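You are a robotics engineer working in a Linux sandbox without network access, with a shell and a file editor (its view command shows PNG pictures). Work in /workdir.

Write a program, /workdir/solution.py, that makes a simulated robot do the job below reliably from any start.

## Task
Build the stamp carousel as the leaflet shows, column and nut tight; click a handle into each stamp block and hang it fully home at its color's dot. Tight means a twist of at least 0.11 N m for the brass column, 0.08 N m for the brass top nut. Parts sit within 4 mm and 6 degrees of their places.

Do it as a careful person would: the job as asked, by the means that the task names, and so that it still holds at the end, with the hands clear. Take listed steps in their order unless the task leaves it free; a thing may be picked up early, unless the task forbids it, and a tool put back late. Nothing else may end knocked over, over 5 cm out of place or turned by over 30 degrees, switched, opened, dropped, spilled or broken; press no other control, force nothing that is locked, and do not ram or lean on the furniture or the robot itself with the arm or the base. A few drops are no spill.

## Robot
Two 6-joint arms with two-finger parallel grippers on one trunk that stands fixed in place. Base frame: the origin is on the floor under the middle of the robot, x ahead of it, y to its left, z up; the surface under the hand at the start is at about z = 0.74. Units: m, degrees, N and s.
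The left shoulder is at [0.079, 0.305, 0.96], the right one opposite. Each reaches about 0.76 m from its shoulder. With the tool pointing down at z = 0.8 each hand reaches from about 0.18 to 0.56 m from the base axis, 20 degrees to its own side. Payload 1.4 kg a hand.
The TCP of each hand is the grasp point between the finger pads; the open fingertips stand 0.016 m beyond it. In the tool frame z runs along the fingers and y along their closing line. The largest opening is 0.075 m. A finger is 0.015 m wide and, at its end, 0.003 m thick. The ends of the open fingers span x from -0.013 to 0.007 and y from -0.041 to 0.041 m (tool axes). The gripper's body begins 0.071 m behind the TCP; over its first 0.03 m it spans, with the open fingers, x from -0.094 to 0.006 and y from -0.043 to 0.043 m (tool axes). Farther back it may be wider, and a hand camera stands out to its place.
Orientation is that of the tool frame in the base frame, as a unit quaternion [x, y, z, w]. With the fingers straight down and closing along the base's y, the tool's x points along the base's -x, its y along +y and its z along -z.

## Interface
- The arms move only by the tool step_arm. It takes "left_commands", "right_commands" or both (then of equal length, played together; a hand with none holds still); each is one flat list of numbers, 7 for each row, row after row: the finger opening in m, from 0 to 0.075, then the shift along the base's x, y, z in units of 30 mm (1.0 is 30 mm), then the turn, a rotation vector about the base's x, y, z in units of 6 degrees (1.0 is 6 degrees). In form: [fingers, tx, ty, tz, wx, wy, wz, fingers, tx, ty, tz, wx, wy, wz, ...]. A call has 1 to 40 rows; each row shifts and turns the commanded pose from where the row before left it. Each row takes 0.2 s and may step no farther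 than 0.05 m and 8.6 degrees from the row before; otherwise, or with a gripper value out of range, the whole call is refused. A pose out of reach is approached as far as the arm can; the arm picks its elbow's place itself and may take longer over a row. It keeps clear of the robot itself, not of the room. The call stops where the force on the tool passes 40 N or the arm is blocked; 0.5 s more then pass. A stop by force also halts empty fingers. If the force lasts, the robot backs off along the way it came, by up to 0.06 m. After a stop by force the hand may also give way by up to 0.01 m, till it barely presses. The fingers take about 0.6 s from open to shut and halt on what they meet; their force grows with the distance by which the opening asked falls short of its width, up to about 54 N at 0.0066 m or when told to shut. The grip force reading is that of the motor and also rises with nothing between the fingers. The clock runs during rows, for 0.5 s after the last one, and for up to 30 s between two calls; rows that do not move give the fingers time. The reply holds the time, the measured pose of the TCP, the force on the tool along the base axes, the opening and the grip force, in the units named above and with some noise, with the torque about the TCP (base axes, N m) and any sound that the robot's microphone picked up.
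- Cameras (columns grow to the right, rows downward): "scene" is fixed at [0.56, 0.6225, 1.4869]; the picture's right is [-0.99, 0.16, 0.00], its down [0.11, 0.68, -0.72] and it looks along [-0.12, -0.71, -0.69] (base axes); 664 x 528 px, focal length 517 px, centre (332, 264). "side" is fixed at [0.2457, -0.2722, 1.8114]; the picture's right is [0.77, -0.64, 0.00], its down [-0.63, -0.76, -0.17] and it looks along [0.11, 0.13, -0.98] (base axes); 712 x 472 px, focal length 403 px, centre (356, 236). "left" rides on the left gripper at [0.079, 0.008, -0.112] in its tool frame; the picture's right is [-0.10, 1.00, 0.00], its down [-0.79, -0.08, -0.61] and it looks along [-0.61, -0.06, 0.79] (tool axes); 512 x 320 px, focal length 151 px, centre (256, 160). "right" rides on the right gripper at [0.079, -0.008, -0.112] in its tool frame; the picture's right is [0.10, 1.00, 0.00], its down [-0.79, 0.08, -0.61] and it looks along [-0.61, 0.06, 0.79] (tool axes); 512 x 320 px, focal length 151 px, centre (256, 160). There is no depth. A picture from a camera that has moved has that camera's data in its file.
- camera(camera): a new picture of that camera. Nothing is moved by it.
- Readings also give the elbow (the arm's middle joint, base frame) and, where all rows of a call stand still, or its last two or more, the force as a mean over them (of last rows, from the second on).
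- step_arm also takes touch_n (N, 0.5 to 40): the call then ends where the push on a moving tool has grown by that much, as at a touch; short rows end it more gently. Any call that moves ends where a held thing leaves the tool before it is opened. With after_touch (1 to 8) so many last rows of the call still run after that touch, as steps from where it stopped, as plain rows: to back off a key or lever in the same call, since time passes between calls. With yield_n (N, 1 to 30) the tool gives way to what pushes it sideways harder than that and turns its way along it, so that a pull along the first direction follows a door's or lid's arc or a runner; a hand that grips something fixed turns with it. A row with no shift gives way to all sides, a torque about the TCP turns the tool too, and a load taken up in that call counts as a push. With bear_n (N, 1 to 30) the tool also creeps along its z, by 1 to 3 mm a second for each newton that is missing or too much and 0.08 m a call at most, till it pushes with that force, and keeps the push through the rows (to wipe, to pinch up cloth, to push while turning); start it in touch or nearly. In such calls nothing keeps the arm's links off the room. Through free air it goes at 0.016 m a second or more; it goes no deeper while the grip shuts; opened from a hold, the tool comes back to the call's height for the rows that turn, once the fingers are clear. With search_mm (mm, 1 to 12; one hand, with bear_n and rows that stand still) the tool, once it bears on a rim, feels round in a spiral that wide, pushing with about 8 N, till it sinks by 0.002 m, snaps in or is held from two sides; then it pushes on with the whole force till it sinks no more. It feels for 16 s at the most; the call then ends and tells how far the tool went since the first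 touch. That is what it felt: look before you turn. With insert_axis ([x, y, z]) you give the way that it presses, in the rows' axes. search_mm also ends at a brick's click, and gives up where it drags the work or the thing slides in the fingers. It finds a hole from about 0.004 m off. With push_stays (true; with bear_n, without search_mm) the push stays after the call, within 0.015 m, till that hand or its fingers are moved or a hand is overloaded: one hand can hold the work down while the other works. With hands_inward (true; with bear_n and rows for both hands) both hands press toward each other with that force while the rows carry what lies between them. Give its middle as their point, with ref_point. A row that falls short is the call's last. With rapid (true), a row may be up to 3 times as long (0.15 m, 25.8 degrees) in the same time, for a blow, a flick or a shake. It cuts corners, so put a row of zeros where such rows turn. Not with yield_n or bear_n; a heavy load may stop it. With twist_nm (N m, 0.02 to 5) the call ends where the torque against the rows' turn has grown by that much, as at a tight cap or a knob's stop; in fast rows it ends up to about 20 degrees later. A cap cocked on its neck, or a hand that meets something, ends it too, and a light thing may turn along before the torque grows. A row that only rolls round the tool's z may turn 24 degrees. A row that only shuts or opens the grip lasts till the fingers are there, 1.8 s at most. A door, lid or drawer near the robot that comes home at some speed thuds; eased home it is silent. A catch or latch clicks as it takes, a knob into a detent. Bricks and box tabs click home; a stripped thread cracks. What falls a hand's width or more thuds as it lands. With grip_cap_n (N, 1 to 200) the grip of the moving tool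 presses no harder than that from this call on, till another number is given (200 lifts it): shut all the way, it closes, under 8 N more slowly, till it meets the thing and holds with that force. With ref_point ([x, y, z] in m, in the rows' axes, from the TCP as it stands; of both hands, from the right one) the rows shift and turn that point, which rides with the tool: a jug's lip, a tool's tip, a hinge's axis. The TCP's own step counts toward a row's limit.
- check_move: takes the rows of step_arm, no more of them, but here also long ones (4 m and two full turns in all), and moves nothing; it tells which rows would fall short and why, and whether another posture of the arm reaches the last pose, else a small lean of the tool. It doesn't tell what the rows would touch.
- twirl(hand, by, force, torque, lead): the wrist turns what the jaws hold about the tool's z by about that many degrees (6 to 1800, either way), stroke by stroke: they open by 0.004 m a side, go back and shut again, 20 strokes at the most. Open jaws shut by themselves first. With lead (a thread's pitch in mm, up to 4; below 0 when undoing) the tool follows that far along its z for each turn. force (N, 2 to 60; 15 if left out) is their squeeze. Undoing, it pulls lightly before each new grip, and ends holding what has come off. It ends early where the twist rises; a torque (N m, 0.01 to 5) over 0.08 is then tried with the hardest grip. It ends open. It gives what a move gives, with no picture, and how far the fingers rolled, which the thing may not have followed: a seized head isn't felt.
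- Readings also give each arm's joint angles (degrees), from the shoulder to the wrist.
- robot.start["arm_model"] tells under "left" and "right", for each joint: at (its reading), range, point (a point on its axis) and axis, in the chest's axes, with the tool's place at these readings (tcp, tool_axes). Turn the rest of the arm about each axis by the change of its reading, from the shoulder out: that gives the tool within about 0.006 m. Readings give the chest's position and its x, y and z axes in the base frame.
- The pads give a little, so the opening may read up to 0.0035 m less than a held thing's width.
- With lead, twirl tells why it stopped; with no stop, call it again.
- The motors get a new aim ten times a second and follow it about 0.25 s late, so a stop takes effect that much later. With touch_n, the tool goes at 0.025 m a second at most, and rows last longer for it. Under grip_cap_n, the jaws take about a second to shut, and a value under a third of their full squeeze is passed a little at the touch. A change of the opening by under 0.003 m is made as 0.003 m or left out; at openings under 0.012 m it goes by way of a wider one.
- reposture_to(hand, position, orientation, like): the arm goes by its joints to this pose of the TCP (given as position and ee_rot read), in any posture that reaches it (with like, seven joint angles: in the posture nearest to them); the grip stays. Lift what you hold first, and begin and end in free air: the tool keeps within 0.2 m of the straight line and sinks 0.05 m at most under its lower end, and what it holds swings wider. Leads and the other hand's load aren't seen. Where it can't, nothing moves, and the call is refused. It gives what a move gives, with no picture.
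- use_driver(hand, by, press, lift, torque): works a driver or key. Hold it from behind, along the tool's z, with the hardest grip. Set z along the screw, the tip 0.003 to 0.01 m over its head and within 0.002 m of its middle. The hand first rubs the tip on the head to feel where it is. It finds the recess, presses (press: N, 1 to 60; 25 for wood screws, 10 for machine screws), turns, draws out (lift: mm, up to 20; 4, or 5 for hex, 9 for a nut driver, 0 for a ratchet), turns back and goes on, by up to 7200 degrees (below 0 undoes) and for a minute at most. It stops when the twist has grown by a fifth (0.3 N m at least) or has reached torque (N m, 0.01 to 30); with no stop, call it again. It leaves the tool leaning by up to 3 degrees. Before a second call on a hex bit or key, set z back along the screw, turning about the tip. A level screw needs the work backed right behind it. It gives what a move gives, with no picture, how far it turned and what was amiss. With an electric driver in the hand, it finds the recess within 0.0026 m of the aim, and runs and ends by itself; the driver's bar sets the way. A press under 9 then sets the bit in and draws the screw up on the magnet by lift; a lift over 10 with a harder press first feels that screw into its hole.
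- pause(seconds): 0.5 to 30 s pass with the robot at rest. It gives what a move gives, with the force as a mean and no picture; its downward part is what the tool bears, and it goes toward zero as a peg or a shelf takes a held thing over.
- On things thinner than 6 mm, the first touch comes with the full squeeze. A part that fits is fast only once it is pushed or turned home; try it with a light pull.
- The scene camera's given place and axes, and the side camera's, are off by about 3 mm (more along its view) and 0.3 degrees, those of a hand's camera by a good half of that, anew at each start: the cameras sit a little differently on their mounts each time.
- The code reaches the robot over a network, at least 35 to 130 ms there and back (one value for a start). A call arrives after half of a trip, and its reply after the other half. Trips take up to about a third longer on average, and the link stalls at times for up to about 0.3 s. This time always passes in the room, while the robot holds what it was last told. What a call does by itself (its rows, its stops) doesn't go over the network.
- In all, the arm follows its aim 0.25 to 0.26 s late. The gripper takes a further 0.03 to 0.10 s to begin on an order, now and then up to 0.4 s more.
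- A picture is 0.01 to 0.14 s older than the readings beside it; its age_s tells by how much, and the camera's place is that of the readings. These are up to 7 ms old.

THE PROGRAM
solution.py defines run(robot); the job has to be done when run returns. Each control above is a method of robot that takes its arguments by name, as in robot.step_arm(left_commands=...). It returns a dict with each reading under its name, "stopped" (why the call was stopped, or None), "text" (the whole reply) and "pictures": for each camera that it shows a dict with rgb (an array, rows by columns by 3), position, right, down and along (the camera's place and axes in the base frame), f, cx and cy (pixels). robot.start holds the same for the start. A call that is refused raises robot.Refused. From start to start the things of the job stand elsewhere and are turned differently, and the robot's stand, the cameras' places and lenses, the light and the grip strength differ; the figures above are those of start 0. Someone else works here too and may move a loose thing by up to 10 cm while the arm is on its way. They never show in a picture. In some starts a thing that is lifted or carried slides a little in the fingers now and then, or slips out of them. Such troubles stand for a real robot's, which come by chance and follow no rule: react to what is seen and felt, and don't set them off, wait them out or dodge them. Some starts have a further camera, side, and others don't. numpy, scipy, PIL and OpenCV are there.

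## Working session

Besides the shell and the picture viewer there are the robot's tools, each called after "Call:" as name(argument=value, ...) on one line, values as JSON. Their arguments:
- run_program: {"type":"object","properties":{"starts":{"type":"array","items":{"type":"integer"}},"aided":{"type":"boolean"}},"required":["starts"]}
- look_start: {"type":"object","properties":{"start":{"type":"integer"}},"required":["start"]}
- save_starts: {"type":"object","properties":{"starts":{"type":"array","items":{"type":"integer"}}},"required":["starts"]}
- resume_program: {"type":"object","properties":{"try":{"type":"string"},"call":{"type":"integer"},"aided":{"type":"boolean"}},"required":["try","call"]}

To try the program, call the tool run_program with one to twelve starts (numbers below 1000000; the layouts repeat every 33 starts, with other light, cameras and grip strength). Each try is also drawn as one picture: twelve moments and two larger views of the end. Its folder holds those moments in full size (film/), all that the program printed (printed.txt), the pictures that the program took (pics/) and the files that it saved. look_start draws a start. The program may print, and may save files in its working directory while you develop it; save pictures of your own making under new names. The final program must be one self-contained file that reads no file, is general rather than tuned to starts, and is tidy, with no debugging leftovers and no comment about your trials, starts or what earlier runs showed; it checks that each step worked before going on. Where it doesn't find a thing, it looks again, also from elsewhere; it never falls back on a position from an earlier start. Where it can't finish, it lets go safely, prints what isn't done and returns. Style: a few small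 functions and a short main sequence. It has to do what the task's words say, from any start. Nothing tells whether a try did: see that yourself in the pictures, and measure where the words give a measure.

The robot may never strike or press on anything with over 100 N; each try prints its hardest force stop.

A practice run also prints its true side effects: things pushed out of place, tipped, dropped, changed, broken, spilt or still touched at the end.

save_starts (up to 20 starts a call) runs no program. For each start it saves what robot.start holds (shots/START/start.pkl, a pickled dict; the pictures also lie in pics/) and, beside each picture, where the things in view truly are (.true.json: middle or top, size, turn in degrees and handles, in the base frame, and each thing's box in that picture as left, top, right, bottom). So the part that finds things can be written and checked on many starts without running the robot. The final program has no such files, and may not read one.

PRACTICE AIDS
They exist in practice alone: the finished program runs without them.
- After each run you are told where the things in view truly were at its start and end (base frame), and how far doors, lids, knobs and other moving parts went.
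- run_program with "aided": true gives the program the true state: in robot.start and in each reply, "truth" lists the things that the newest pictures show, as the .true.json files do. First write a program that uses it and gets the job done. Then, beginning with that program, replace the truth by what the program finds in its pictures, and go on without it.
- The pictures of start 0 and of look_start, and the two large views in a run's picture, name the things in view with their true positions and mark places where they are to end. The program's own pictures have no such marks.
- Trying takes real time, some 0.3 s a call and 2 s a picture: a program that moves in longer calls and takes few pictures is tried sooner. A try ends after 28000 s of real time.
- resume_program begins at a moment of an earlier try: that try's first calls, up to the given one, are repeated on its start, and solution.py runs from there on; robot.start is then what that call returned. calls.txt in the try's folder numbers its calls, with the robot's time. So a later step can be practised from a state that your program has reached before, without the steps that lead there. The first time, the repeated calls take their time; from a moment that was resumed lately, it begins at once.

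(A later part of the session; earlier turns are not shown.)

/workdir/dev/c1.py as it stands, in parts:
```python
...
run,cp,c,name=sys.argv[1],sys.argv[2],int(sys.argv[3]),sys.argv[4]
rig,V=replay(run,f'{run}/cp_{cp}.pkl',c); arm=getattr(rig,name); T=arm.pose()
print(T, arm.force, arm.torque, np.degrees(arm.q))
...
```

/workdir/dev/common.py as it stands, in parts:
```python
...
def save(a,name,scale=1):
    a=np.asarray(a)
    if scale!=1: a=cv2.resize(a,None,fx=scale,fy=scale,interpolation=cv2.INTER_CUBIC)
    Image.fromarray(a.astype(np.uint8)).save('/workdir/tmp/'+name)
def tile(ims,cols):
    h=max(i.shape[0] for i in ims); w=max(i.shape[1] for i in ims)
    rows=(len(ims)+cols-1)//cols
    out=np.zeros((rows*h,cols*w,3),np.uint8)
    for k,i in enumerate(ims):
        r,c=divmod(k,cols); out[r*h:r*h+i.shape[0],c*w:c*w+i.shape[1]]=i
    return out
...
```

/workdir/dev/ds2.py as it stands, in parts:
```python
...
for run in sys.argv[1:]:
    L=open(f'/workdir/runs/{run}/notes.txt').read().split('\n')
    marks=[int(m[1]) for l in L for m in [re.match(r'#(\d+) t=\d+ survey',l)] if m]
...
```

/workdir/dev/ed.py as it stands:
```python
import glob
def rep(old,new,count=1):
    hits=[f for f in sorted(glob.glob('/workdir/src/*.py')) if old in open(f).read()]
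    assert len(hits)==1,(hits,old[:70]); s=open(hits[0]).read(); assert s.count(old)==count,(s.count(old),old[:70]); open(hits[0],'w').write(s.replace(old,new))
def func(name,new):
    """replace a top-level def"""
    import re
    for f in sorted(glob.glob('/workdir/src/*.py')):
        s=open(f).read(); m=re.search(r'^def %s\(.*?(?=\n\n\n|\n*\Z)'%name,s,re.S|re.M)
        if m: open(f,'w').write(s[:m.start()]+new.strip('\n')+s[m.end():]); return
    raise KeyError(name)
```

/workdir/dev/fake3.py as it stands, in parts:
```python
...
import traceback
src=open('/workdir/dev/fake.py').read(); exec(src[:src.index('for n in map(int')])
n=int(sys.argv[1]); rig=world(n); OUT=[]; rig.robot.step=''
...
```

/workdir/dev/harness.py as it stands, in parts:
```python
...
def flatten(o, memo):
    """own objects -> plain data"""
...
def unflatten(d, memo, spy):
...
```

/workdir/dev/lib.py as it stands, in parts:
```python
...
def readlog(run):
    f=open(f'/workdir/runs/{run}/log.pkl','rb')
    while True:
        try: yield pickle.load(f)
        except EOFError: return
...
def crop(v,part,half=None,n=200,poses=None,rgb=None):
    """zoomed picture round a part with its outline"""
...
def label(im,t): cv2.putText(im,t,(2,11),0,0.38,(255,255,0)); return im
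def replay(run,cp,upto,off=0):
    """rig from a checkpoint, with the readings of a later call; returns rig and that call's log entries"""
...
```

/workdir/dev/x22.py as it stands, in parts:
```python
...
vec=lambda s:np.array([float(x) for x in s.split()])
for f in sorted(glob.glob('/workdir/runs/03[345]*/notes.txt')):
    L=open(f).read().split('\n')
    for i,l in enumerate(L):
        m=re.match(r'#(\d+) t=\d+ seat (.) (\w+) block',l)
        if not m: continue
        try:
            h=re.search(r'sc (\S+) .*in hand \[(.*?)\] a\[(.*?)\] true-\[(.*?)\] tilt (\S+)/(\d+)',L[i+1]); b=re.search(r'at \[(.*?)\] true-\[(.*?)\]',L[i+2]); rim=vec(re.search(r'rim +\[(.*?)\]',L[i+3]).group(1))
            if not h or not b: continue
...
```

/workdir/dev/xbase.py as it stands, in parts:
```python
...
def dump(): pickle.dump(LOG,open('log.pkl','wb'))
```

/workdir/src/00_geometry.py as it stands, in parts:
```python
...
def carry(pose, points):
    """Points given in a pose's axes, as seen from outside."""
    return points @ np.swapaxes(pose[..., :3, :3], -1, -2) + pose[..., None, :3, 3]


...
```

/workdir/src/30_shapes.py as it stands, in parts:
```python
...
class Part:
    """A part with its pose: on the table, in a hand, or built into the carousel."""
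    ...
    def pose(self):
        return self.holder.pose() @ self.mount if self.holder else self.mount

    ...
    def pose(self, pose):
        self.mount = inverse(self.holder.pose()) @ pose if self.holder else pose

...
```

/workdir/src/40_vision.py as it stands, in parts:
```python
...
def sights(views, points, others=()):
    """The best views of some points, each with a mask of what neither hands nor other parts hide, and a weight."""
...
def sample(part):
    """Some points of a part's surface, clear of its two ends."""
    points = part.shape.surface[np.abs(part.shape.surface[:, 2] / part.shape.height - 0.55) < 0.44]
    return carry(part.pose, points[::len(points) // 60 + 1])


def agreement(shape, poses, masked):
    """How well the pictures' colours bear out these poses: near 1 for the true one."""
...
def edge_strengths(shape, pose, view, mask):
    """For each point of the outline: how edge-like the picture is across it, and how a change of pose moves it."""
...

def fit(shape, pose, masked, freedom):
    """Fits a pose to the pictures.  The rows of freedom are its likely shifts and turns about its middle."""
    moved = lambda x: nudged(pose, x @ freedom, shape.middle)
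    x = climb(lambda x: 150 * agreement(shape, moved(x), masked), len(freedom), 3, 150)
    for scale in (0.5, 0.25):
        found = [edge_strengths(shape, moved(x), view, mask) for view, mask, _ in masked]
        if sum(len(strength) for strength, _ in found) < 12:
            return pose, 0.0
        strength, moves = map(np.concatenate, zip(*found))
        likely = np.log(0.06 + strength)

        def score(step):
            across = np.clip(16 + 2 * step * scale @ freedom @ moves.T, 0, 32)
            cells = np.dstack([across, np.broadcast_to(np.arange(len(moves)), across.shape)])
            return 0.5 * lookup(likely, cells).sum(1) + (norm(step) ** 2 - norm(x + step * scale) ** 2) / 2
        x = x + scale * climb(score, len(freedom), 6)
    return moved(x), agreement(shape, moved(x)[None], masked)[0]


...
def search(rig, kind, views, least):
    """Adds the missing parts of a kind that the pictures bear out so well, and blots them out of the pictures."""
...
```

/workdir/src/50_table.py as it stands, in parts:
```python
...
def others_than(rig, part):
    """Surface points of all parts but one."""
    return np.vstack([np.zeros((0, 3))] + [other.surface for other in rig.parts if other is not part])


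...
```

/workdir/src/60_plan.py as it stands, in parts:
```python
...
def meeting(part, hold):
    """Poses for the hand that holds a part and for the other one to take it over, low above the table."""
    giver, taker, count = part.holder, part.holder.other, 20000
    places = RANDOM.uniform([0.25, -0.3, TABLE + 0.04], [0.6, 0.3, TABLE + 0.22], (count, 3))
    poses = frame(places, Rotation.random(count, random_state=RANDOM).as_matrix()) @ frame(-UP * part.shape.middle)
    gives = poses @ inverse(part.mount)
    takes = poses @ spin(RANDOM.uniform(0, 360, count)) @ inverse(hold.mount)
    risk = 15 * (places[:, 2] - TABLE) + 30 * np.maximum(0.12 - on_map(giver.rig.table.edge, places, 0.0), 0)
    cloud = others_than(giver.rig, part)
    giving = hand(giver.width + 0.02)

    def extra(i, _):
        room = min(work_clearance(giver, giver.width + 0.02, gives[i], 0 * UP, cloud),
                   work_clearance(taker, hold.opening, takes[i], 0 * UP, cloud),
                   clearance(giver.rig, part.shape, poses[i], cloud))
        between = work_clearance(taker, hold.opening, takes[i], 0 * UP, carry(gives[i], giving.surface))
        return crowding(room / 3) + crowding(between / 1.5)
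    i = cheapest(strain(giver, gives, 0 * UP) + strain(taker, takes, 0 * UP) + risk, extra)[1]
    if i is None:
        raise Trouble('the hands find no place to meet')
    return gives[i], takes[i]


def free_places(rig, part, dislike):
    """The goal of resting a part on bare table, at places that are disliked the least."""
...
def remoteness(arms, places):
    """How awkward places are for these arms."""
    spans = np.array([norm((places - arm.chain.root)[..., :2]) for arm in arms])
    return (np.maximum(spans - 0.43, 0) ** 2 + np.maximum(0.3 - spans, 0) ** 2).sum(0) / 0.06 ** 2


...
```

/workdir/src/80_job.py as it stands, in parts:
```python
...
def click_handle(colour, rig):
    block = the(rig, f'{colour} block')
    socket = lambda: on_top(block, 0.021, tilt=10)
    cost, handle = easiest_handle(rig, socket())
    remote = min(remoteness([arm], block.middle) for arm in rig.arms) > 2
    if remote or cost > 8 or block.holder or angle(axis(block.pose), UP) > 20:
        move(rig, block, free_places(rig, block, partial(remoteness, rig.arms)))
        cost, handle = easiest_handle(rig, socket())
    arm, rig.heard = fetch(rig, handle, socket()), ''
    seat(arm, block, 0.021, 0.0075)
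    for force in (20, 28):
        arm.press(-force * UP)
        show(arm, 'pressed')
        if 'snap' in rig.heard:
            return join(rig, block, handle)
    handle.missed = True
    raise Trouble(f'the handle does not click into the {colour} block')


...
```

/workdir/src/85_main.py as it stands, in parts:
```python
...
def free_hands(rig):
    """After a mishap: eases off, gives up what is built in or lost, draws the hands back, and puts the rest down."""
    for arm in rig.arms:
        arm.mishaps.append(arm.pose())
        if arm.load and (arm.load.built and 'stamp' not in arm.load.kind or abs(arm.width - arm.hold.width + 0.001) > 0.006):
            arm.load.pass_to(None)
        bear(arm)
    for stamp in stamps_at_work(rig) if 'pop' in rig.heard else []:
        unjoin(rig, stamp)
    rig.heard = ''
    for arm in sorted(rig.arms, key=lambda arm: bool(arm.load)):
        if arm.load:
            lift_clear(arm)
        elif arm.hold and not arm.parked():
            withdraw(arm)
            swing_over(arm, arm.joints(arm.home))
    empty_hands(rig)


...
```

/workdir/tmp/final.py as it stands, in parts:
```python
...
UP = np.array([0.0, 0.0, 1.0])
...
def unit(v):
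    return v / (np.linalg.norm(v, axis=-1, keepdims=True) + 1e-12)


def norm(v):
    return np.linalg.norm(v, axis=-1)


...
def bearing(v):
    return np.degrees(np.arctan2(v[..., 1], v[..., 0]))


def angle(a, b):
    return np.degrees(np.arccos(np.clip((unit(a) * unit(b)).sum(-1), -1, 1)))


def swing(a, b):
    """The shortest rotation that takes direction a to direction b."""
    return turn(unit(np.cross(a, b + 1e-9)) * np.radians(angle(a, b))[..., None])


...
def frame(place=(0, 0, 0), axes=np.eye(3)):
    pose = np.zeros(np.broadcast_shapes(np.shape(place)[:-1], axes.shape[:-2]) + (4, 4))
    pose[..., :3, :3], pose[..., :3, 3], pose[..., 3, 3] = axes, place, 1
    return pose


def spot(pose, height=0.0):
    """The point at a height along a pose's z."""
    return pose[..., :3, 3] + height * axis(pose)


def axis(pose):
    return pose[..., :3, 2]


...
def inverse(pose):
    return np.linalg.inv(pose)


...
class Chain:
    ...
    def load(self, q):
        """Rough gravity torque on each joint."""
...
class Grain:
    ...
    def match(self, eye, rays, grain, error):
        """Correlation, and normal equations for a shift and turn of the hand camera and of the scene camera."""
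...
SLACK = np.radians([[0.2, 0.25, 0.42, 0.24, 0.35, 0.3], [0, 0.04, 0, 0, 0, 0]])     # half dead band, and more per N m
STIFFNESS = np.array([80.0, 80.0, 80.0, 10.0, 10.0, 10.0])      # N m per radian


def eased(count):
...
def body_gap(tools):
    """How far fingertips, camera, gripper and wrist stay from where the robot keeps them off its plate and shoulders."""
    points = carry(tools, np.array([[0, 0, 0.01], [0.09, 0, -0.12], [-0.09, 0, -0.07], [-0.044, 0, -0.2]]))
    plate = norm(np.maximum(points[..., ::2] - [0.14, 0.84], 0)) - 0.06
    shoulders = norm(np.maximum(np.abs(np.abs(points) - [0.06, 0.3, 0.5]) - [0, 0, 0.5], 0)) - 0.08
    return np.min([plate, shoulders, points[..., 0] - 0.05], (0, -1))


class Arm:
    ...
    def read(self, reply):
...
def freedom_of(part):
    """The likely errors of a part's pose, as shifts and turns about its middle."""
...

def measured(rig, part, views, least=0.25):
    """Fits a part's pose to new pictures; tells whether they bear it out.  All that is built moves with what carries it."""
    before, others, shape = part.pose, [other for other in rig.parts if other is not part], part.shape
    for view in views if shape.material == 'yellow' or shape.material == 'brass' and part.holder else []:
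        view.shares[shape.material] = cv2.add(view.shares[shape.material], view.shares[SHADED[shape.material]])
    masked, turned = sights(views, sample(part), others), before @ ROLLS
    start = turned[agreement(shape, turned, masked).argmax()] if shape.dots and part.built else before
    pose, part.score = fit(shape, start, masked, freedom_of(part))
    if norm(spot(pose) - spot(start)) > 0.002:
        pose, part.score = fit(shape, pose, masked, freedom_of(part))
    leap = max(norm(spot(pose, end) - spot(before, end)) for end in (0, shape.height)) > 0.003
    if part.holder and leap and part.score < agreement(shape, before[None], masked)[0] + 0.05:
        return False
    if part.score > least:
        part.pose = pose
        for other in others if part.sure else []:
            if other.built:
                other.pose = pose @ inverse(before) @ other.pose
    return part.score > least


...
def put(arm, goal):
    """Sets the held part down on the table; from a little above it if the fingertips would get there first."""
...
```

```bash
cd /workdir; awk '/^#7[0-9][0-9] /{p=1} /^#8[0-9][0-9] /{p=0} p' runs/035_start162/notes.txt | cut -c1-210 | head -50; cat dev/harness.py
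```

```text
#706 t=1249 pressed l [512.8 193.4 797.7] lean 9 yaw -13 F [-2.5, 0.1, 18.1] Tz -0.01 w 0.0235  heard: snap
CHECKPOINT 11 call 709
===== hang the blue stamp call 709 t 1254.3
  #709 t=1254 route blue stamp cost 3.2 L s59 tilt0 at[-4.0 11.0] o45 c2.4 (5.7s)
#709 t=1254 pick L blue stamp
  #711 meas blue stamp sc 0.51 d[-0.0 4.9 -0.7] r0.6 at [520.8 196.6 739.3] true-[1.7 3.5 -0.2] tilt 0.6/0 
  #716 meas blue stamp sc 0.55 d[0.3 -0.7 -0.4] r0.3 at [521.1 196.0 738.9] true-[2.0 2.9 -0.6] tilt 0.9/0 
  #722 meas blue stamp sc 0.53 d[0.4 0.7 -0.7] r2.6 in hand [-2.5 0.0 10.4] a[ 0.04  0.   -1.  ] true-[3.3 3.4 -1.4] tilt 3.5/0 
  #725 meas blue stamp sc 0.50 d[0.0 0.0 0.0] r0.0 in hand [-2.5 0.0 10.4] a[ 0.04  0.   -1.  ] true-[-1.4 -3.9 -0.0] tilt 0.4/4 FAILED
  #725 meas wheel sc 0.72 d[-0.0 -1.2 0.3] r1.7 at [406.4 134.9 845.0] true-[0.4 -0.1 0.0] tilt 0.0/1 
  #729 meas blue stamp sc 0.39 d[1.4 6.2 0.4] r6.2 in hand [-1.5 0.9 10.3] a[-0.07 -0.01 -1.  ] true-[0.6 3.0 0.1] tilt 6.2/4 
  #729 meas wheel sc 0.73 d[0.0 1.1 0.2] r0.2 at [406.4 136.0 845.3] true-[0.4 1.0 0.3] tilt 0.0/1 
#732 t=1305 down r 52.2 l [392.2  87.7 875.4] lean 4 yaw -91 F [0.8, -4.1, -0.8] Tz 0.01 w 0.0232  heard: snap
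  #738 meas wheel sc 0.59 d[-0.3 0.7 -0.1] r0.1 at [406.0 136.7 845.2] true-[0.0 1.7 0.2] tilt 0.0/0 
   hanging blue 0.68 [1.2 -1.2 0.0] r 55.8
CHECKPOINT 12 call 738
===== click a handle into the green block call 738 t 1310.7
  #738 t=1311 route handle cost 5.4 R s11 tilt-105 at[-8.0 11.0] o32 c1.2 | L s47 tilt0 at[-4.0 5.0] o41 c1.1 (0.7s)
  #738 t=1311 route handle cost 4.7 R s11 tilt75 at[-4.0 11.0] o32 c1.1 | L s47 tilt0 at[-4.0 5.0] o41 c1.1 (0.8s)
  #738 t=1311 route handle cost 4.7 R s11 tilt75 at[-4.0 11.0] o32 c1.1 | L s47 tilt0 at[-4.0 5.0] o41 c1.1 (0.9s)
#738 t=1311 pick R handle
  #741 meas handle sc 0.65 d[0.1 1.1 -0.0] r3.1 at [262.0 -206.9 744.9] true-[-0.5 0.7 -1.1] tilt 80.4/82 
  #743 meas handle sc 0.55 d[0.3 0.4 0.1] r1.8 at [262.3 -206.8 746.5] true-[-0.1 1.0 -0.5] tilt 82.2/82 
  #747 meas handle sc 0.39 d[0.0 0.0 0.0] r0.0 in hand [-2.9 0.0 10.6] a[-0.96  0.   -0.27] true-[-0.4 -1.6 -1.4] tilt 81.8/90 FAILED
#747 t=1331 hand_over handle
  #751 meas handle sc 0.15 d[0.0 0.0 0.0] r0.0 in hand [-2.9 0.0 10.6] a[-0.96  0.   -0.27] true-[2.5 0.2 1.5] tilt 34.7/43 FAILED
  #755 meas handle sc 0.15 d[0.0 0.0 0.0] r0.0 in hand [-2.9 0.0 10.6] a[-0.96  0.   -0.27] true-[2.5 0.0 1.5] tilt 34.8/43 FAILED
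#763 t=1358 seat L green block
  #767 meas handle sc 0.50 d[0.0 0.0 0.0] r0.0 in hand [-0.3 0.0 5.6] a[-0.03 -0.   -1.  ] true-[-0.1 -0.8 1.9] tilt 0.9/13 FAILED
  #767 meas green block sc 0.92 d[-0.1 -0.2 -0.1] r0.2 at [309.2 -19.9 739.7] true-[0.2 -0.9 0.2] tilt 0.1/0 
   rim  [-9.2 -4.3 1.3] [-0.6 -0.5  7. ]
   peck [0.0 0.4 0.0] [0.4 0.6 1.5] [ 1.  -1.4  8.9]
   peck [-1.2 0.4 0.0] [-2.2 0.4 1.5] [0.6 0.4 6.9]
   peck [-0.4 -0.8 0.0] [-0.7 -2.5 1.5] [0.2 0.  6.3]
   peck [-0.4 -0.4 0.0] [-0.6 -0.7 1.5] [ 1.1 -2.   8.7]
   peck [-0.8 1.6 0.0] [0.7 0.1 1.2] [-0.7  1.2  7.1]
   peck [-0.8 1.6 0.0] [-0.2 1.1 1.2] [ 0.5 -0.8  8.2]
   peck [-1.2 2.4 0.0] [-1.8 4.1 1.4] [ 0.7 -0.4  8.3]
   peck [-1.2 2.0 0.0] [-2.1 2.9 1.2] [-0.4  0.9  7.8]
   peck [0.4 2.4 0.0] [0.3 1.7 1.2] [ 1.8 -1.1  9.9]
   peck [1.6 -1.2 0.0] [1.4 -0.3 1.0] [ 1.5 -1.7  8.8]
   peck [2.0 1.6 0.0] [1.3 1.4 1.3] [0.3 0.5 5.9]
   peck [-1.6 1.6 0.0] [-1.1 2.8 1.9] [ 1.7 -2.   5.8]
   peck [-1.6 1.2 0.0] [-1.1 0.3 1.2] [-1.2  1.   5.3]
   peck [0.8 3.2 0.0] [0.6 2.9 1.3] [-0.1 -0.8  8. ]
TROUBLE the handle does not go in

# ================================================================ development harness
import pickle, time, os, sys, traceback, zlib
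np.set_printoptions(precision=4, suppress=True, linewidth=170)
LOG = []
class Spy:
    def __init__(s, robot):
        s.r = robot; s.start = robot.start; s.Refused = robot.Refused; s.last = robot.start; s.n = 0; s.truth = robot.start.get('truth')
        s.file = None if isinstance(robot, Fake) else open('log.pkl', 'wb'); s.keep('start', {}, robot.start)
    def keep(s, *entry):
        if s.file: pickle.dump(entry, s.file); s.file.flush()
    def __getattr__(s, name):
        if name.startswith('_') or name == 'r': raise AttributeError(name)
        def f(**k):
            r = getattr(s.r, name)(**k); s.n += 1
            if 'left_position' in r: s.last = r
            if r.get('truth'): s.truth = r['truth']
            s.keep(name, k, r); return r
        return f
class Fake:
    Refused = Exception
    def __init__(s, start): s.start = start
def note(*a):
    with open('notes.txt', 'a') as f: print(*a, file=f)
def show(arm, tag=''):
    T = arm.pose(); L = arm.rig.robot.last; h = arm.name
    note(f"#{arm.rig.robot.n} t={L['time_s']:.0f} {tag} {h[0]}", np.round(spot(T)*1000, 1), 'lean %.0f yaw %.0f' % (angle(axis(T), -UP), bearing(-T[:3, 0])), 'F', L[h+'_ft_force'], 'Tz', L[h+'_ft_torque'][2], 'w', L[h+'_grip_width'], (L['stopped'] or '')[:50], arm.rig.heard[-30:])
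def truths(rig, name, cams=('scene',)):
    out = []
    for c in cams:
        r = rig.robot.camera(camera=c)
        out += [t for t in r['truth'] if name in t['name'] and t not in out]
    return out
def tshow(rig, name, cams=('scene',)):
    ts = truths(rig, name, cams)
    for t in ts: note('   TRUE', t['name'], t['centre'], 'yaw', t['yaw'], 'tilt', t['tilt'], t['foot_top_z'])
    return ts
def flatten(o, memo):
    """own objects -> plain data"""
    if id(o) in memo: return ('@ref', memo[id(o)])
    if isinstance(o, Spy): return ('@spy',)
    if isinstance(o, Shape): return ('@shape', [k for k in SHAPES if SHAPES[k] is o][0])
    if type(o).__module__ == __name__ and hasattr(o, '__dict__'):
        k = memo[id(o)] = len(memo)
        return ('@obj', k, type(o).__name__, {a: flatten(v, memo) for a, v in o.__dict__.items()})
    if type(o) in (list, tuple, set): return ('@seq', type(o).__name__, [flatten(v, memo) for v in o])
    if type(o) is dict: return ('@dict', {a: flatten(v, memo) for a, v in o.items()})
    return ('@val', o)
def unflatten(d, memo, spy):
    if d[0] == '@ref': return memo[d[1]]
    if d[0] == '@spy': return spy
    if d[0] == '@shape': return SHAPES[d[1]]
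    if d[0] == '@obj':
        o = memo[d[1]] = object.__new__(globals()[d[2]])
        for a, v in d[3].items(): o.__dict__[a] = unflatten(v, memo, spy)
        return o
    if d[0] == '@seq': return {'list': list, 'tuple': tuple, 'set': set}[d[1]](unflatten(v, memo, spy) for v in d[2])
    if d[0] == '@dict': return {a: unflatten(v, memo, spy) for a, v in d[1].items()}
    return d[1]
def checkpoint(rig, name, extra=None):
    open(f'cp_{name}.pkl', 'wb').write(zlib.compress(pickle.dumps((flatten((rig, extra), {}), rig.robot.n, rig.robot.last)), 1)); note('CHECKPOINT', name, 'call', rig.robot.n)
def restore(robot, path):
    d, n, last = pickle.loads(zlib.decompress(open(path, 'rb').read())); spy = Spy(robot); spy.n = n; spy.last = last
    return unflatten(d, {}, spy)
```

```bash
cd /workdir; cat > dev/y1.py <<'EOF'
"""in-hand handle: old pose, plain fit, wide fit.  run:call"""
from lib import *
import re
def cpbefore(run,call):
    best=None
    for l in open(f'/workdir/runs/{run}/notes.txt'):
        m=re.match(r'CHECKPOINT (\S+) call (\d+)',l)
        if m and int(m.group(2))<call: best=m.group(1)
    return best
def line(run,call):
    for l in open(f'/workdir/runs/{run}/notes.txt'):
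        if l.startswith(f'  #{call} meas handle'): return l
ims=[]
for a in sys.argv[1:]:
    run,call=a.split(':'); run=run.replace('/','_start'); call=int(call)
    rig,V=replay(run,f'{run}/cp_{cpbefore(run,call)}.pkl',call)
    l=line(run,call); v=V[call]; arm=getattr(rig,v.hand) if hasattr(v,'hand') else None
    nm,k,x=[e for j,e in enumerate(readlog(run)) if j==call][0]; arm=getattr(rig,k['camera'])
    pos=np.array([float(x) for x in re.search(r'in hand \[(.*?)\]',l).group(1).split()])/1000; ax=unit(np.array([float(x) for x in re.search(r'a\[(.*?)\]',l).group(1).split()]))
    part=Part('handle',np.eye(4)); part.holder=arm; part.mount=frame(pos,swing(UP,ax))@frame(-UP*0.047)
    masked=sights([v],sample(part),[]); S=part.shape; b=part.pose
    out=[(b,(255,0,0))]; txt='%s old %.2f'%(a,agreement(S,b[None],masked)[0])
    for w,col in ((1,(255,255,0)),(3,(0,255,0))):
        F=freedom_of(part); F[3:]*=w
        p,s=fit(S,b,masked,F); p,s=fit(S,p,masked,freedom_of(part)); out.append((p,col)); txt+=' | %.2f tilt %.1f a%s'%(s,angle(axis(p),UP),np.round(axis(inverse(arm.pose())@p),2))
    print(txt,l.split('true-')[1].strip())
    ims+= [label(crop(v,part,0.04,260,poses=[(b,(255,0,0))][:0]+[(frame([9,9,9]),(0,0,0))]),a), crop(v,part,0.04,260,poses=out)]
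save(tile(ims,4),'n1.png')
EOF
grep -n "meas handle" runs/035_start144/notes.txt | awk -F'#' '$2+0>860 && $2+0<890' | cut -c1-170; python dev/y1.py 035/162:767 035/144:886 035/157:669 033/9:410 033/16:895 035/155:515
```

```text
335:  #867 meas handle sc 0.60 d[0.4 0.5 1.9] r2.3 in hand [-2.5 -0.8 9.8] a[ 1.    0.03 -0.03] true-[-0.2 2.5 -0.3] tilt 88.0/90 
337:  #871 meas handle sc 0.68 d[0.0 0.0 0.0] r0.0 in hand [-2.5 -0.8 9.8] a[ 1.    0.03 -0.03] true-[-0.4 0.7 1.0] tilt 33.8/43 FAILED
338:  #875 meas handle sc 0.62 d[0.0 0.0 0.0] r0.0 in hand [-2.5 -0.8 9.8] a[ 1.    0.03 -0.03] true-[-0.4 0.6 0.9] tilt 33.8/43 FAILED
340:  #886 meas handle sc 0.46 d[0.0 0.0 0.0] r0.0 in hand [-4.6 0.0 4.1] a[ 0.02  0.   -1.  ] true-[0.3 3.2 1.5] tilt 0.8/9 FAILED
035/162:767 old 0.48 | 0.50 tilt 10.3 a[-0.19  0.01 -0.98] | 0.49 tilt 11.8 a[-0.22  0.02 -0.98] [-0.1 -0.8 1.9] tilt 0.9/13 FAILED
035/144:886 old 0.47 | 0.53 tilt 10.4 a[ 0.19 -0.01 -0.98] | 0.53 tilt 11.6 a[ 0.21  0.   -0.98] [0.3 3.2 1.5] tilt 0.8/9 FAILED
035/157:669 old 0.53 | 0.52 tilt 7.2 a[-0.07  0.1  -0.99] | 0.52 tilt 7.5 a[-0.08  0.1  -0.99] [-1.4 -0.6 -0.0] tilt 0.5/7 FAILED
033/9:410 old 0.45 | 0.46 tilt 5.7 a[-0.12 -0.01 -0.99] | 0.46 tilt 6.0 a[-0.12 -0.02 -0.99] [0.7 -2.6 4.5] tilt 0.8/7 FAILED
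033/16:895 old 0.54 | 0.56 tilt 3.9 a[-0.08 -0.03 -1.  ] | 0.56 tilt 7.7 a[-0.14 -0.05 -0.99] [-1.0 -1.6 5.8] tilt 0.7/9 FAILED
035/155:515 old 0.47 | 0.47 tilt 2.7 a[ 0.04  0.02 -1.  ] | 0.47 tilt 2.5 a[ 0.04  0.02 -1.  ] [-6.7 -3.9 0.4] tilt 2.1/2
```

```bash
cd /workdir; cat > dev/y2.py <<'EOF'
"""collect in-hand handle views at seat, with truth"""
from lib import *
import re
part_no=int(sys.argv[1]); D=[]
for f in sorted(glob.glob('/workdir/runs/03[345]*/notes.txt'))[part_no::2]:
    run=f.split('/')[-2]; L=open(f).read().split('\n'); cp=None; want=[]
    for i,l in enumerate(L):
        m=re.match(r'CHECKPOINT (\S+) call (\d+)',l)
        if m: cp=m.group(1)
        if re.match(r'#(\d+) t=\d+ seat (.) (\w+) block',l) and 'meas handle' in L[i+1] and 'FAILED' in L[i+1]:
            want.append((cp,int(re.search(r'#(\d+)',L[i+1]).group(1)),L[i+1],L[i+2]))
    for cp,call,l,l2 in want:
        try:
            rig,V=replay(run,f'{run}/cp_{cp}.pkl',call)
        except Exception as e: print(run,call,e); continue
        for j,e in enumerate(readlog(run)):
            if j==call: break
        nm,k,x=e; arm=getattr(rig,k['camera']); v=V[call]
        pos=np.array([float(x) for x in re.search(r'in hand \[(.*?)\]',l).group(1).split()])/1000; ax=unit(np.array([float(x) for x in re.search(r'a\[(.*?)\]',l).group(1).split()]))
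        mount=frame(pos,swing(UP,ax))@frame(-UP*0.047)
        D.append(dict(run=run,call=call,l=l,l2=l2,tool=arm.pose(),mount=mount,truth=x['truth'],view=flatten(v,{})))
pickle.dump(D,open(f'/workdir/tmp/inhand{part_no}.pkl','wb')); print(len(D))
EOF
time (python dev/y2.py 0 & python dev/y2.py 1; wait); ls -la tmp/inhand*
```

```text
15
30
-rw-r--r-- 1 agent agent 152493977 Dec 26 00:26 tmp/inhand0.pkl
-rw-r--r-- 1 agent agent  76247070 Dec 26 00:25 tmp/inhand1.pkl
real	3m2.469s
user	3m44.444s
sys	0m49.445s
```

```bash
cd /workdir; cat > dev/y3.py <<'EOF'
from lib import *
import re
def edge(S,pose,masked):
    st=np.concatenate([edge_strengths(S,pose,v,m)[0] for v,m,_ in masked]); return np.log(0.06+st[:,15:18].max(1)).mean()
class A: pass
R=[]
for n in (0,1):
  for d in pickle.load(open(f'/workdir/tmp/inhand{n}.pkl','rb')):
    v=unflatten(d['view'],{},None); arm=A(); arm.pose=lambda: d['tool']
    part=Part('handle',np.eye(4)); part.holder=arm; part.mount=d['mount']; S=part.shape; b=part.pose
    masked=sights([v],sample(part),[])
    t=min([t for t in d['truth'] if 'handle' in t['name']],key=lambda t:norm(np.array(t['centre'])-part.middle))
    off=np.array([float(x) for x in re.search(r'true-\[(.*?)\]',d['l2']).group(1).split()])/1000
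    err=lambda p:(spot(p,S.height/2)-t['centre']-off)*1000
    s='%s %4d true %2d yaw %4d | old t%4.1f %.2f e%.2f %s'%(d['run'][1:3]+'/'+d['run'][9:],d['call'],t['tilt'],t['yaw'],angle(axis(b),UP),agreement(S,b[None],masked)[0],edge(S,b,masked),np.round(err(b),1))
    p,sc=fit(S,b,masked,freedom_of(part)); p,sc=fit(S,p,masked,freedom_of(part))
    s+=' | new t%4.1f b%4.0f %.2f e%.2f %s'%(angle(axis(p),UP),bearing(axis(p)),sc,edge(S,p,masked),np.round(err(p),1))
    print(s)
EOF
python dev/y3.py
```

```text
33/14  567 true  4 yaw  175 | old t 0.9 0.35 e-1.30 [-2.  -0.4  5.1] | new t 2.0 b -78 0.37 e-1.00 [-2.9  0.9  3.1]
33/14  640 true  1 yaw  -27 | old t 0.5 0.46 e-1.11 [-1.5 -4.8  2.9] | new t 3.0 b  21 0.47 e-1.04 [-2.5 -5.   3. ]
33/14  729 true  1 yaw -119 | old t 0.4 0.48 e-1.59 [ 0.9 -0.6  2.2] | new t 3.5 b 173 0.49 e-1.09 [-0.3  1.6  2.3]
33/14 1057 true  6 yaw  -79 | old t 0.4 0.52 e-1.63 [-1.  -0.2  3.1] | new t 6.6 b 156 0.55 e-1.10 [-1.2  1.3  2.1]
33/14 1150 true  2 yaw  -37 | old t 0.6 0.56 e-1.29 [ 2.1 -1.9  0.8] | new t 2.0 b 125 0.55 e-0.92 [ 0.3 -0.6 -0.3]
33/21  691 true  1 yaw  118 | old t 0.6 0.49 e-1.24 [0.4 1.8 2.2] | new t 3.9 b 136 0.49 e-1.20 [0.2 0.5 2.4]
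33/32  353 true  5 yaw -133 | old t 1.0 0.57 e-0.92 [0.8 0.5 0.3] | new t 5.9 b   7 0.54 e-0.71 [-0.4  0.8  0. ]
34/14  827 true  2 yaw -162 | old t 0.6 0.54 e-1.59 [ 1.9 -2.1  2.1] | new t 2.7 b-158 0.54 e-0.93 [0.3 0.2 0.7]
34/19  352 true  1 yaw -159 | old t 0.6 0.44 e-1.51 [0.6 0.  2.6] | new t 2.2 b -63 0.48 e-1.33 [-1.1  1.   1.6]
34/19 1005 true  4 yaw -146 | old t 0.5 0.47 e-1.29 [-1.  -0.3  1.8] | new t 0.5 b 125 0.46 e-1.28 [-0.6 -0.3  0.5]
34/19 1096 true  1 yaw -148 | old t 0.4 0.40 e-1.41 [-2.2  1.7  2.6] | new t 0.8 b -63 0.38 e-1.33 [-0.6  0.8  2.4]
34/24  860 true  3 yaw  -44 | old t 0.8 0.54 e-1.41 [0.2 2.4 0.7] | new t 5.2 b 109 0.52 e-1.35 [-0.3  0.2  1.1]
34/28  801 true  1 yaw  -58 | old t 0.4 0.49 e-1.19 [-2.  -0.7  3.1] | new t 5.0 b-166 0.51 e-1.08 [-1.  -0.4  2.8]
34/3  563 true  2 yaw  -94 | old t 0.1 0.53 e-1.12 [-1.5  1.8  3.7] | new t 5.0 b -28 0.54 e-1.03 [-3.2  2.1  2.8]
34/3  631 true  2 yaw -137 | old t 0.8 0.50 e-1.24 [-3.4  1.2  6.1] | new t 4.3 b-179 0.53 e-1.03 [-2.7  1.1  3.7]
34/3  889 true  5 yaw  -82 | old t 0.2 0.44 e-1.56 [ 1.9 -2.6  0.2] | new t 4.5 b 118 0.47 e-0.96 [ 0.4 -2.5 -1.7]
35/136  755 true  3 yaw   31 | old t 0.9 0.51 e-1.32 [0.7 1.5 1.5] | new t 6.7 b 150 0.49 e-1.16 [ 0.7 -0.2  0.3]
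35/136  864 true  1 yaw -172 | old t 0.8 0.48 e-1.43 [-2.6  4.2  1.1] | new t 0.7 b  96 0.49 e-1.13 [-0.3  1.3  0.9]
35/144  593 true  5 yaw   86 | old t 0.5 0.50 e-1.55 [2.4 0.1 1.2] | new t 2.5 b 125 0.51 e-1.09 [-0.   1.1  0.8]
35/144  886 true  9 yaw   43 | old t 0.8 0.47 e-1.54 [-0.5  0.6  1.8] | new t10.3 b-174 0.54 e-1.01 [-1.1  0.1  1. ]
35/144 1009 true  5 yaw  -84 | old t 0.5 0.51 e-0.98 [0.2 1.3 1.6] | new t 5.3 b -29 0.49 e-0.81 [-0.2  1.1  2.3]
35/150  446 true  2 yaw -164 | old t 0.5 0.46 e-1.65 [ 1.5 -0.4  3.4] | new t 1.0 b -91 0.48 e-0.96 [-1.4 -0.7  1.1]
35/150  604 true  1 yaw   23 | old t 0.4 0.56 e-1.20 [ 2.6 -2.4 -0.1] | new t 4.1 b -64 0.61 e-1.13 [ 1.2 -0.9  0.9]
35/154  455 true  2 yaw  -57 | old t 0.9 0.49 e-1.15 [-0.7 -2.  -0.5] | new t 2.6 b  55 0.45 e-1.11 [-1.2 -1.9  0.3]
35/154  533 true  2 yaw  -92 | old t 0.7 0.51 e-1.22 [ 2.5 -1.8  0.3] | new t 1.2 b  28 0.52 e-0.76 [ 1.3 -1.5 -2. ]
35/154  886 true  2 yaw -103 | old t 1.2 0.41 e-1.14 [-1.7 -0.3 -0.1] | new t 3.1 b 153 0.47 e-0.90 [ 0.7  0.8 -0.4]
35/154  958 true  2 yaw -163 | old t 0.3 0.51 e-1.27 [-1.2 -2.   1.8] | new t 4.0 b-152 0.54 e-1.15 [ 0.1 -0.6  2.7]
35/154 1182 true  1 yaw  -19 | old t 0.9 0.56 e-1.49 [ 2.  -1.8 -0.2] | new t 1.3 b  -2 0.56 e-0.94 [ 0.  -0.7 -2.3]
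35/157  669 true  7 yaw  112 | old t 0.3 0.53 e-1.31 [-1.3  0.7  0.5] | new t 7.1 b  81 0.52 e-0.87 [-1.8 -1.2  1.2]
35/157 1016 true  2 yaw -151 | old t 0.3 0.47 e-1.43 [-2.6 -2.   2.4] | new t 2.8 b-151 0.43 e-1.39 [-0.3 -0.   2.4]
33/10  791 true  2 yaw  -68 | old t 0.2 0.52 e-1.28 [-1.7 -1.1 -0.9] | new t 3.5 b 180 0.54 e-1.21 [ 0.1 -0.6 -0.3]
33/16  895 true  9 yaw  105 | old t 0.5 0.54 e-1.17 [-2.7  1.6  5.4] | new t 4.3 b -83 0.56 e-1.03 [-2.4  2.7  4.7]
33/16  999 true  6 yaw -146 | old t 0.4 0.46 e-1.37 [-0.  -0.4 -1.7] | new t 6.4 b-151 0.47 e-1.17 [ 1.   1.3 -1.2]
33/16 1197 true  5 yaw  162 | old t 0.6 0.50 e-1.02 [0.  0.5 0.7] | new t 5.6 b -19 0.51 e-0.96 [-1.1  0.4  0.8]
33/22  912 true  2 yaw  109 | old t 1.8 0.43 e-1.78 [-1.3  2.6 -0.7] | new t 3.2 b 111 0.44 e-1.25 [ 0.8 -0.2  0.9]
33/9  410 true  7 yaw -153 | old t 0.7 0.45 e-0.96 [-0.5 -2.   4.4] | new t 5.5 b  15 0.46 e-0.81 [-1.4 -1.3  3.8]
34/20  609 true  2 yaw  118 | old t 0.3 0.45 e-1.73 [ 0.7 -1.7  3.1] | new t 2.8 b 165 0.49 e-1.21 [-0.4  0.6  2.7]
34/20  909 true  1 yaw  140 | old t 0.6 0.45 e-1.59 [ 1.8 -3.5 -1.1] | new t 3.5 b -78 0.47 e-1.07 [-0.1 -0.2 -0.4]
35/138  733 true  7 yaw  -84 | old t 6.9 0.42 e-1.33 [-0.2  1.7 -1.4] | new t 7.0 b 149 0.43 e-0.77 [1.3 0.7 0.9]
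35/148  436 true  1 yaw  -43 | old t 0.3 0.43 e-1.26 [-0.1 -1.7  0. ] | new t 2.7 b  15 0.43 e-1.12 [-1.2 -1.6 -0.2]
35/153  689 true  5 yaw -157 | old t 0.6 0.55 e-1.10 [-1.3  1.   2.2] | new t 6.6 b -71 0.55 e-0.94 [-1.9  2.7  2.6]
35/155  914 true  0 yaw -111 | old t 1.0 0.46 e-1.45 [ 0.1 -4.   3.8] | new t 3.9 b-103 0.50 e-1.38 [-0.9 -2.7  3.1]
35/155 1148 true  4 yaw   92 | old t 0.8 0.47 e-1.30 [0.6 1.9 2. ] | new t 3.3 b -48 0.50 e-0.99 [-1.4  1.8  2.3]
35/162  767 true 13 yaw  -90 | old t 0.9 0.48 e-1.32 [-0.2  0.1  1.7] | new t10.3 b -51 0.50 e-1.02 [-1.4  2.2  3.6]
35/162 1360 true  3 yaw  -31 | old t 0.3 0.42 e-1.69 [-2.5  0.1 -2.6] | new t 1.8 b   6 0.38 e-1.26 [ 1.  -1.5  0.1]
```

```bash
cd /workdir; cat > dev/y4.py <<'EOF'
"""handle in the giver's hand: old against new fit"""
from lib import *
import re
def edge(S,pose,masked):
    st=np.concatenate([edge_strengths(S,pose,v,m)[0] for v,m,_ in masked]); return np.log(0.06+st[:,15:18].max(1)).mean()
part_no=int(sys.argv[1])
for f in sorted(glob.glob('/workdir/runs/035*/notes.txt'))[part_no::2]:
    run=f.split('/')[-2]; L=open(f).read().split('\n'); cp=None; want=[]
    for i,l in enumerate(L):
        m=re.match(r'CHECKPOINT (\S+) call (\d+)',l)
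        if m: cp=m.group(1)
        if re.match(r'#(\d+) t=\d+ hand_over handle',l) and 'meas handle' in L[i+1] and 'FAILED' in L[i+1]:
            want.append((cp,int(re.search(r'#(\d+)',L[i+1]).group(1)),L[i+1]))
    for cp,call,l in want:
        rig,V=replay(run,f'{run}/cp_{cp}.pkl',call); E={}
        for j,e in enumerate(readlog(run)):
            if j>=call-1: E[j]=e
            if j==call: break
        arm=getattr(rig,E[call][1]['camera']); T=E[call][2]['truth']
        pos=np.array([float(x) for x in re.search(r'in hand \[(.*?)\]',l).group(1).split()])/1000; ax=unit(np.array([float(x) for x in re.search(r'a\[(.*?)\]',l).group(1).split()]))
        off=np.array([float(x) for x in re.search(r'true-\[(.*?)\]',l).group(1).split()])/1000
        part=Part('handle',np.eye(4)); part.holder=arm; S=part.shape; C=[]
        for h in (0.01075,0.0215):
            part.mount=frame(pos,swing(UP,ax))@frame(-UP*h); c=spot(part.pose,S.height/2)
            t=min([t for t in T if 'handle' in t['name']],key=lambda t:norm(np.array(t['centre'])-c)); C.append((norm(c-t['centre']-off),h,t))
        _,h,t=min(C,key=lambda c:c[0]); part.mount=frame(pos,swing(UP,ax))@frame(-UP*h); b=part.pose
        masked=sights([V[call-1],V[call]],sample(part),[])
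        err=lambda p:(spot(p,S.height/2)-t['centre'])*1000
        s='%s %4d h%2.0f true %2d | old t%4.1f %.2f e%.2f %s'%(run[9:],call,h*1000,t['tilt'],angle(axis(b),UP),agreement(S,b[None],masked)[0],edge(S,b,masked),np.round(err(b),1))
        for w in (1,2.5):
            F=freedom_of(part); F[3:]*=w
            p,sc=fit(S,b,masked,F); p,sc=fit(S,p,masked,freedom_of(part))
            s+=' | t%4.1f r%2.0f %.2f e%.2f %s'%(angle(axis(p),UP),angle(axis(p),axis(b)),sc,edge(S,p,masked),np.round(err(p),1))
        print(s,flush=True)
EOF
time (python dev/y4.py 0 > tmp/y4_0.txt 2>&1 & python dev/y4.py 1 > tmp/y4_1.txt 2>&1; wait); cat tmp/y4_?.txt | cut -c1-175
```

```text
136  408 h11 true  7 | old t10.7 0.11 e-1.03 [ 2.5 -0.2  1.8] | t10.2 r 1 0.10 e-1.03 [ 0.2 -1.3  1.8] | t19.5 r12 0.08 e-1.81 [6.3 2.9 2.4]
144  576 h11 true 60 | old t59.0 0.64 e-1.27 [1.7 1.8 0.2] | t58.1 r 4 0.68 e-0.63 [0.  2.  1.3] | t57.8 r 5 0.68 e-0.63 [0.1 2.  1.4]
144  871 h11 true 43 | old t33.6 0.69 e-1.14 [-0.4  0.6  1. ] | t41.2 r 8 0.71 e-0.74 [-1.1  2.6  0.2] | t42.1 r 9 0.71 e-0.74 [-1.   2.6  0.1]
144  995 h11 true 39 | old t42.3 0.59 e-1.52 [0.8 1.8 0.9] | t39.9 r 6 0.64 e-0.75 [-1.6  0.8  2.2] | t40.0 r 6 0.64 e-0.73 [-1.5  0.8  2.2]
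144 1233 h11 true 24 | old t26.6 0.32 e-0.91 [-0.4  1.5 -0.1] | t21.1 r 6 0.35 e-0.80 [ 0.5  0.  -0.1] | t19.9 r 7 0.36 e-0.82 [ 0.6 -0.   0.1]
150  429 h11 true 30 | old t29.6 0.33 e-1.11 [ 1.4  4.4 -0.5] | t28.0 r 2 0.35 e-0.83 [-0.1  1.7  0.1] | t27.5 r 2 0.34 e-0.83 [-0.1  1.9  0.2]
150  819 h11 true 58 | old t62.3 0.66 e-1.13 [0.9 4.  0.4] | t57.1 r 6 0.67 e-0.73 [0.3 3.1 0.3] | t56.6 r 6 0.68 e-0.74 [0.3 3.2 0.2]
150  931 h11 true  5 | old t 6.2 0.12 e-1.37 [3.6 1.4 2.5] | t 9.2 r 5 0.16 e-1.13 [0.3 1.7 0.5] | t 8.7 r 6 0.14 e-1.15 [0.3 2.1 1.4]
154  520 h11 true 58 | old t57.8 0.56 e-1.16 [ 0.7  2.  -0. ] | t54.5 r 3 0.58 e-0.83 [1.6 2.2 2.9] | t54.3 r 3 0.58 e-0.83 [1.6 2.3 2.9]
154 1115 h11 true 18 | old t16.4 0.12 e-1.13 [0.1 1.4 0.8] | t18.6 r 2 0.12 e-1.05 [-1.3  2.2  1. ] | t18.6 r 2 0.11 e-1.08 [-1.3  2.2  1. ]
157  655 h11 true 46 | old t44.1 0.67 e-1.01 [-1.9 -3.2 -2.1] | t42.0 r 2 0.69 e-0.73 [-1.9 -2.1  0.3] | t41.6 r 3 0.69 e-0.72 [-2.  -2.   0.2]
164  392 h11 true 67 | old t66.2 0.63 e-0.75 [-1.2  4.5 -0.4] | t62.8 r 4 0.62 e-0.59 [-2.1  4.2  0.8] | t62.5 r 5 0.62 e-0.58 [-2.1  4.3  0.7]
164  677 h11 true 47 | old t46.5 0.25 e-1.16 [-1.2  2.2  1.1] | t43.4 r 3 0.26 e-0.77 [-3.7  2.   1.5] | t43.2 r 3 0.27 e-0.77 [-3.5  2.2  1.6]
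138  719 h11 true 49 | old t47.2 0.64 e-0.66 [-0.1  3.6 -0.6] | t46.3 r 2 0.66 e-0.41 [-0.9  2.1  1.4] | t46.1 r 2 0.66 e-0.41 [-0.9  2.1  1.4]
138 1004 h11 true 20 | old t16.1 0.20 e-1.65 [-3.6  0.3  1.9] | t20.2 r12 0.25 e-0.75 [-1.5  2.9  1.8] | t20.1 r12 0.24 e-0.76 [-1.6  2.9  1.8]
153  766 h22 true 56 | old t48.2 0.48 e-0.94 [-0.8  1.9  4.3] | t49.4 r 4 0.52 e-0.42 [ 2.7  2.8 -0.6] | t54.5 r10 0.51 e-0.45 [2.7 1.4 0.3]
155  690 h11 true 52 | old t53.5 0.59 e-1.05 [ 0.7  0.7 -0.3] | t52.4 r 2 0.60 e-0.56 [-1.4 -0.8  1.7] | t52.4 r 2 0.60 e-0.57 [-1.4 -0.8  1.6]
155 1044 h11 true 54 | old t53.9 0.62 e-0.79 [-0.6  0.7 -1.3] | t52.7 r 2 0.64 e-0.55 [-1.1  1.7  1.8] | t52.8 r 2 0.64 e-0.54 [-1.1  1.7  1.8]
155 1295 h11 true 30 | old t32.7 0.12 e-1.18 [1.4 0.7 1.9] | t31.4 r 3 0.13 e-0.83 [-0.8  0.7  2.2] | t41.6 r10 0.05 e-1.50 [ 5.3 -1.5 -0.2]
162  571 h11 true 55 | old t53.8 0.69 e-0.77 [-0.7  2.4 -0.4] | t52.5 r 2 0.72 e-0.59 [-0.4  1.1  1.6] | t52.1 r 3 0.72 e-0.60 [-0.5  1.1  1.5]
162  751 h11 true 43 | old t34.5 0.16 e-1.12 [2.5 0.2 1.6] | t37.7 r 4 0.16 e-0.82 [1.8 1.9 2.4] | t38.2 r 4 0.15 e-0.72 [1.9 1.7 2.4]
162 1348 h11 true 32 | old t32.8 0.63 e-1.32 [-2.6  0.4 -0.9] | t31.0 r 4 0.64 e-0.68 [-1.   0.3  1.3] | t30.9 r 4 0.64 e-0.69 [-1.   0.4  1.4]
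real	1m8.523s
user	1m54.295s
sys	0m14.638s
```

```bash
cd /workdir; cat > tmp/e.py <<'EOF'
import sys; sys.path.insert(0,'/workdir/dev')
from ed import *
rep('''def fit(shape, pose, masked, freedom):''','''def outline_match(shape, pose, masked):
    """How well the pictures' edges bear out a pose."""
    strengths = np.concatenate([edge_strengths(shape, pose, view, mask)[0] for view, mask, _ in masked])
    return np.log(0.06 + strengths[:, 15:18].max(1)).sum() / max(len(strengths), 1)


def fit(shape, pose, masked, freedom):''')
rep('''    leap = max(norm(spot(pose, end) - spot(before, end)) for end in (0, shape.height)) > 0.003
    if part.holder and leap and part.score < agreement(shape, before[None], masked)[0] + 0.05:
        return False
''','''    if part.holder and not credible(part, pose, masked):
        return False
''')
rep('''def measured(rig, part, views, least=0.25):''','''def credible(part, pose, masked):
    """Whether a new pose of a held part is near the old one, or else fits the pictures clearly better."""
    shape, before = part.shape, part.pose
    if max(norm(spot(pose, end) - spot(before, end)) for end in (0, shape.height)) < 0.003:
        return True
    sharper = outline_match(shape, pose, masked) - outline_match(shape, before, masked) if part.kind == 'handle' else 0.0
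    return part.score + 0.4 * sharper > agreement(shape, before[None], masked)[0] + 0.05


def measured(rig, part, views, least=0.25):''')
rep('''    for arm in rig.arms:
        if arm.load:
            put(arm, free_places(rig, arm.load, partial(remoteness, [arm])))
''','''    """Puts down what the hands hold, at handy places near by."""
    for arm in rig.arms:
        if arm.load:
            dislike = lambda places: remoteness([arm], places) + (norm((places - arm.load.middle)[:, :2]) / 0.08) ** 2
            put(arm, free_places(rig, arm.load, dislike))
''')
rep('''    cloud = others_than(giver.rig, part)
    giving =''','''    for one, other in ((gives, takes), (takes, gives)):     # the robot keeps each camera off the other wrist
        risk += 200 * np.maximum(0.15 - norm(carry(one, BULGES[1:2]) - carry(other, BULGES[3:]))[:, 0], 0)
    cloud = others_than(giver.rig, part)
    giving =''')
rep('''    points = carry(tools, np.array([[0, 0, 0.01], [0.09, 0, -0.12], [-0.09, 0, -0.07], [-0.044, 0, -0.2]]))
''','''    points = carry(tools, BULGES)
''')
rep('''STIFFNESS = np.array([80.0, 80.0, 80.0, 10.0, 10.0, 10.0])      # N m per radian
''','''STIFFNESS = np.array([80.0, 80.0, 80.0, 10.0, 10.0, 10.0])      # N m per radian
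BULGES = np.array([[0, 0, 0.01], [0.09, 0, -0.12], [-0.09, 0, -0.07], [-0.044, 0, -0.2]])    # fingertips, camera, gripper, wrist
''')
rep('''"""How far fingertips, camera, gripper and wrist stay from where the robot keeps them off its plate and shoulders."""''','''"""How far a hand stays from where the robot keeps it off its plate and shoulders."""''')
rep("for arm in rig.arms) > 2\n","for arm in rig.arms) > 1\n")
EOF
python tmp/e.py; grep -n "def carry" -A6 src/00_geometry.py; cat dev/fake3.py | head -30
```

```text
101:def carry(pose, points):
102-    """Points given in a pose's axes, as seen from outside."""
103-    return points @ np.swapaxes(pose[..., :3, :3], -1, -2) + pose[..., None, :3, 3]
104-
105-
106-def nudged(pose, change, pivot=0.0):
107-    """A pose shifted by change[:3] and turned by change[3:] about a point of its axis."""
"""python fake3.py N colour...: carousel set up at once, then these stamps"""
import traceback
src=open('/workdir/dev/fake.py').read(); exec(src[:src.index('for n in map(int')])
n=int(sys.argv[1]); rig=world(n); OUT=[]; rig.robot.step=''
_so=swing_over; _f=Arm.follow; LAST=[]
def follow(arm,path,push=None): LAST[:]=[arm.q.copy(),path]; _f(arm,path,push)
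Arm.follow=follow
def swing_over(arm,goal):
    t=time.process_time(); cloud=obstacles(arm); q0=arm.q.copy()
    try: _so(arm,goal)
    except Trouble:
        print('   FAIL',arm.name,arm.load and arm.load.kind,'from',spot(arm.pose()),np.degrees(arm.q).round(),'to',spot(arm.pose(goal)),np.degrees(goal).round(),'ends',path_clearance(arm,[arm.q,goal],cloud)); pickle.dump((arm.name,arm.q,goal,cloud,rig.table.__dict__,arm.opening,arm.width),open('/workdir/tmp/fail.pkl','wb')); raise
    if time.process_time()-t>1.5:
        P=LAST[1]; T=np.array([arm.pose(q) for q in P]); print('   slow',arm.name,arm.load and arm.load.kind,'%.0f'%(time.process_time()-t),spot(arm.pose(q0)),spot(arm.pose()))
        print('      gaps',*(path_clearance(arm,P,cloud)*1000).round().astype(int)); print('      body',*((body_gap(T)+.025)*1000).round().astype(int)); print('      apart',*np.degrees(np.minimum(np.abs(P-q0).max(1),np.abs(P-goal).max(1))).round().astype(int))
stand_foot(rig); park(rig); f=the(rig,'foot')
for k,z in (('column',.02),('wheel',.105),('nut',.1285)):
    p=the(rig,k); p.pose=frame(spot(f.pose,z))@spin(float(os.environ.get('YAW',0))); p.built=p.sure=True
f.built=f.sure=True
park(rig)
for c in sys.argv[2:]:
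    try: hang_stamp(c,rig)
    except Trouble: print(*[f.name for f in traceback.extract_tb(sys.exc_info()[2])]); break
print(*OUT)
```

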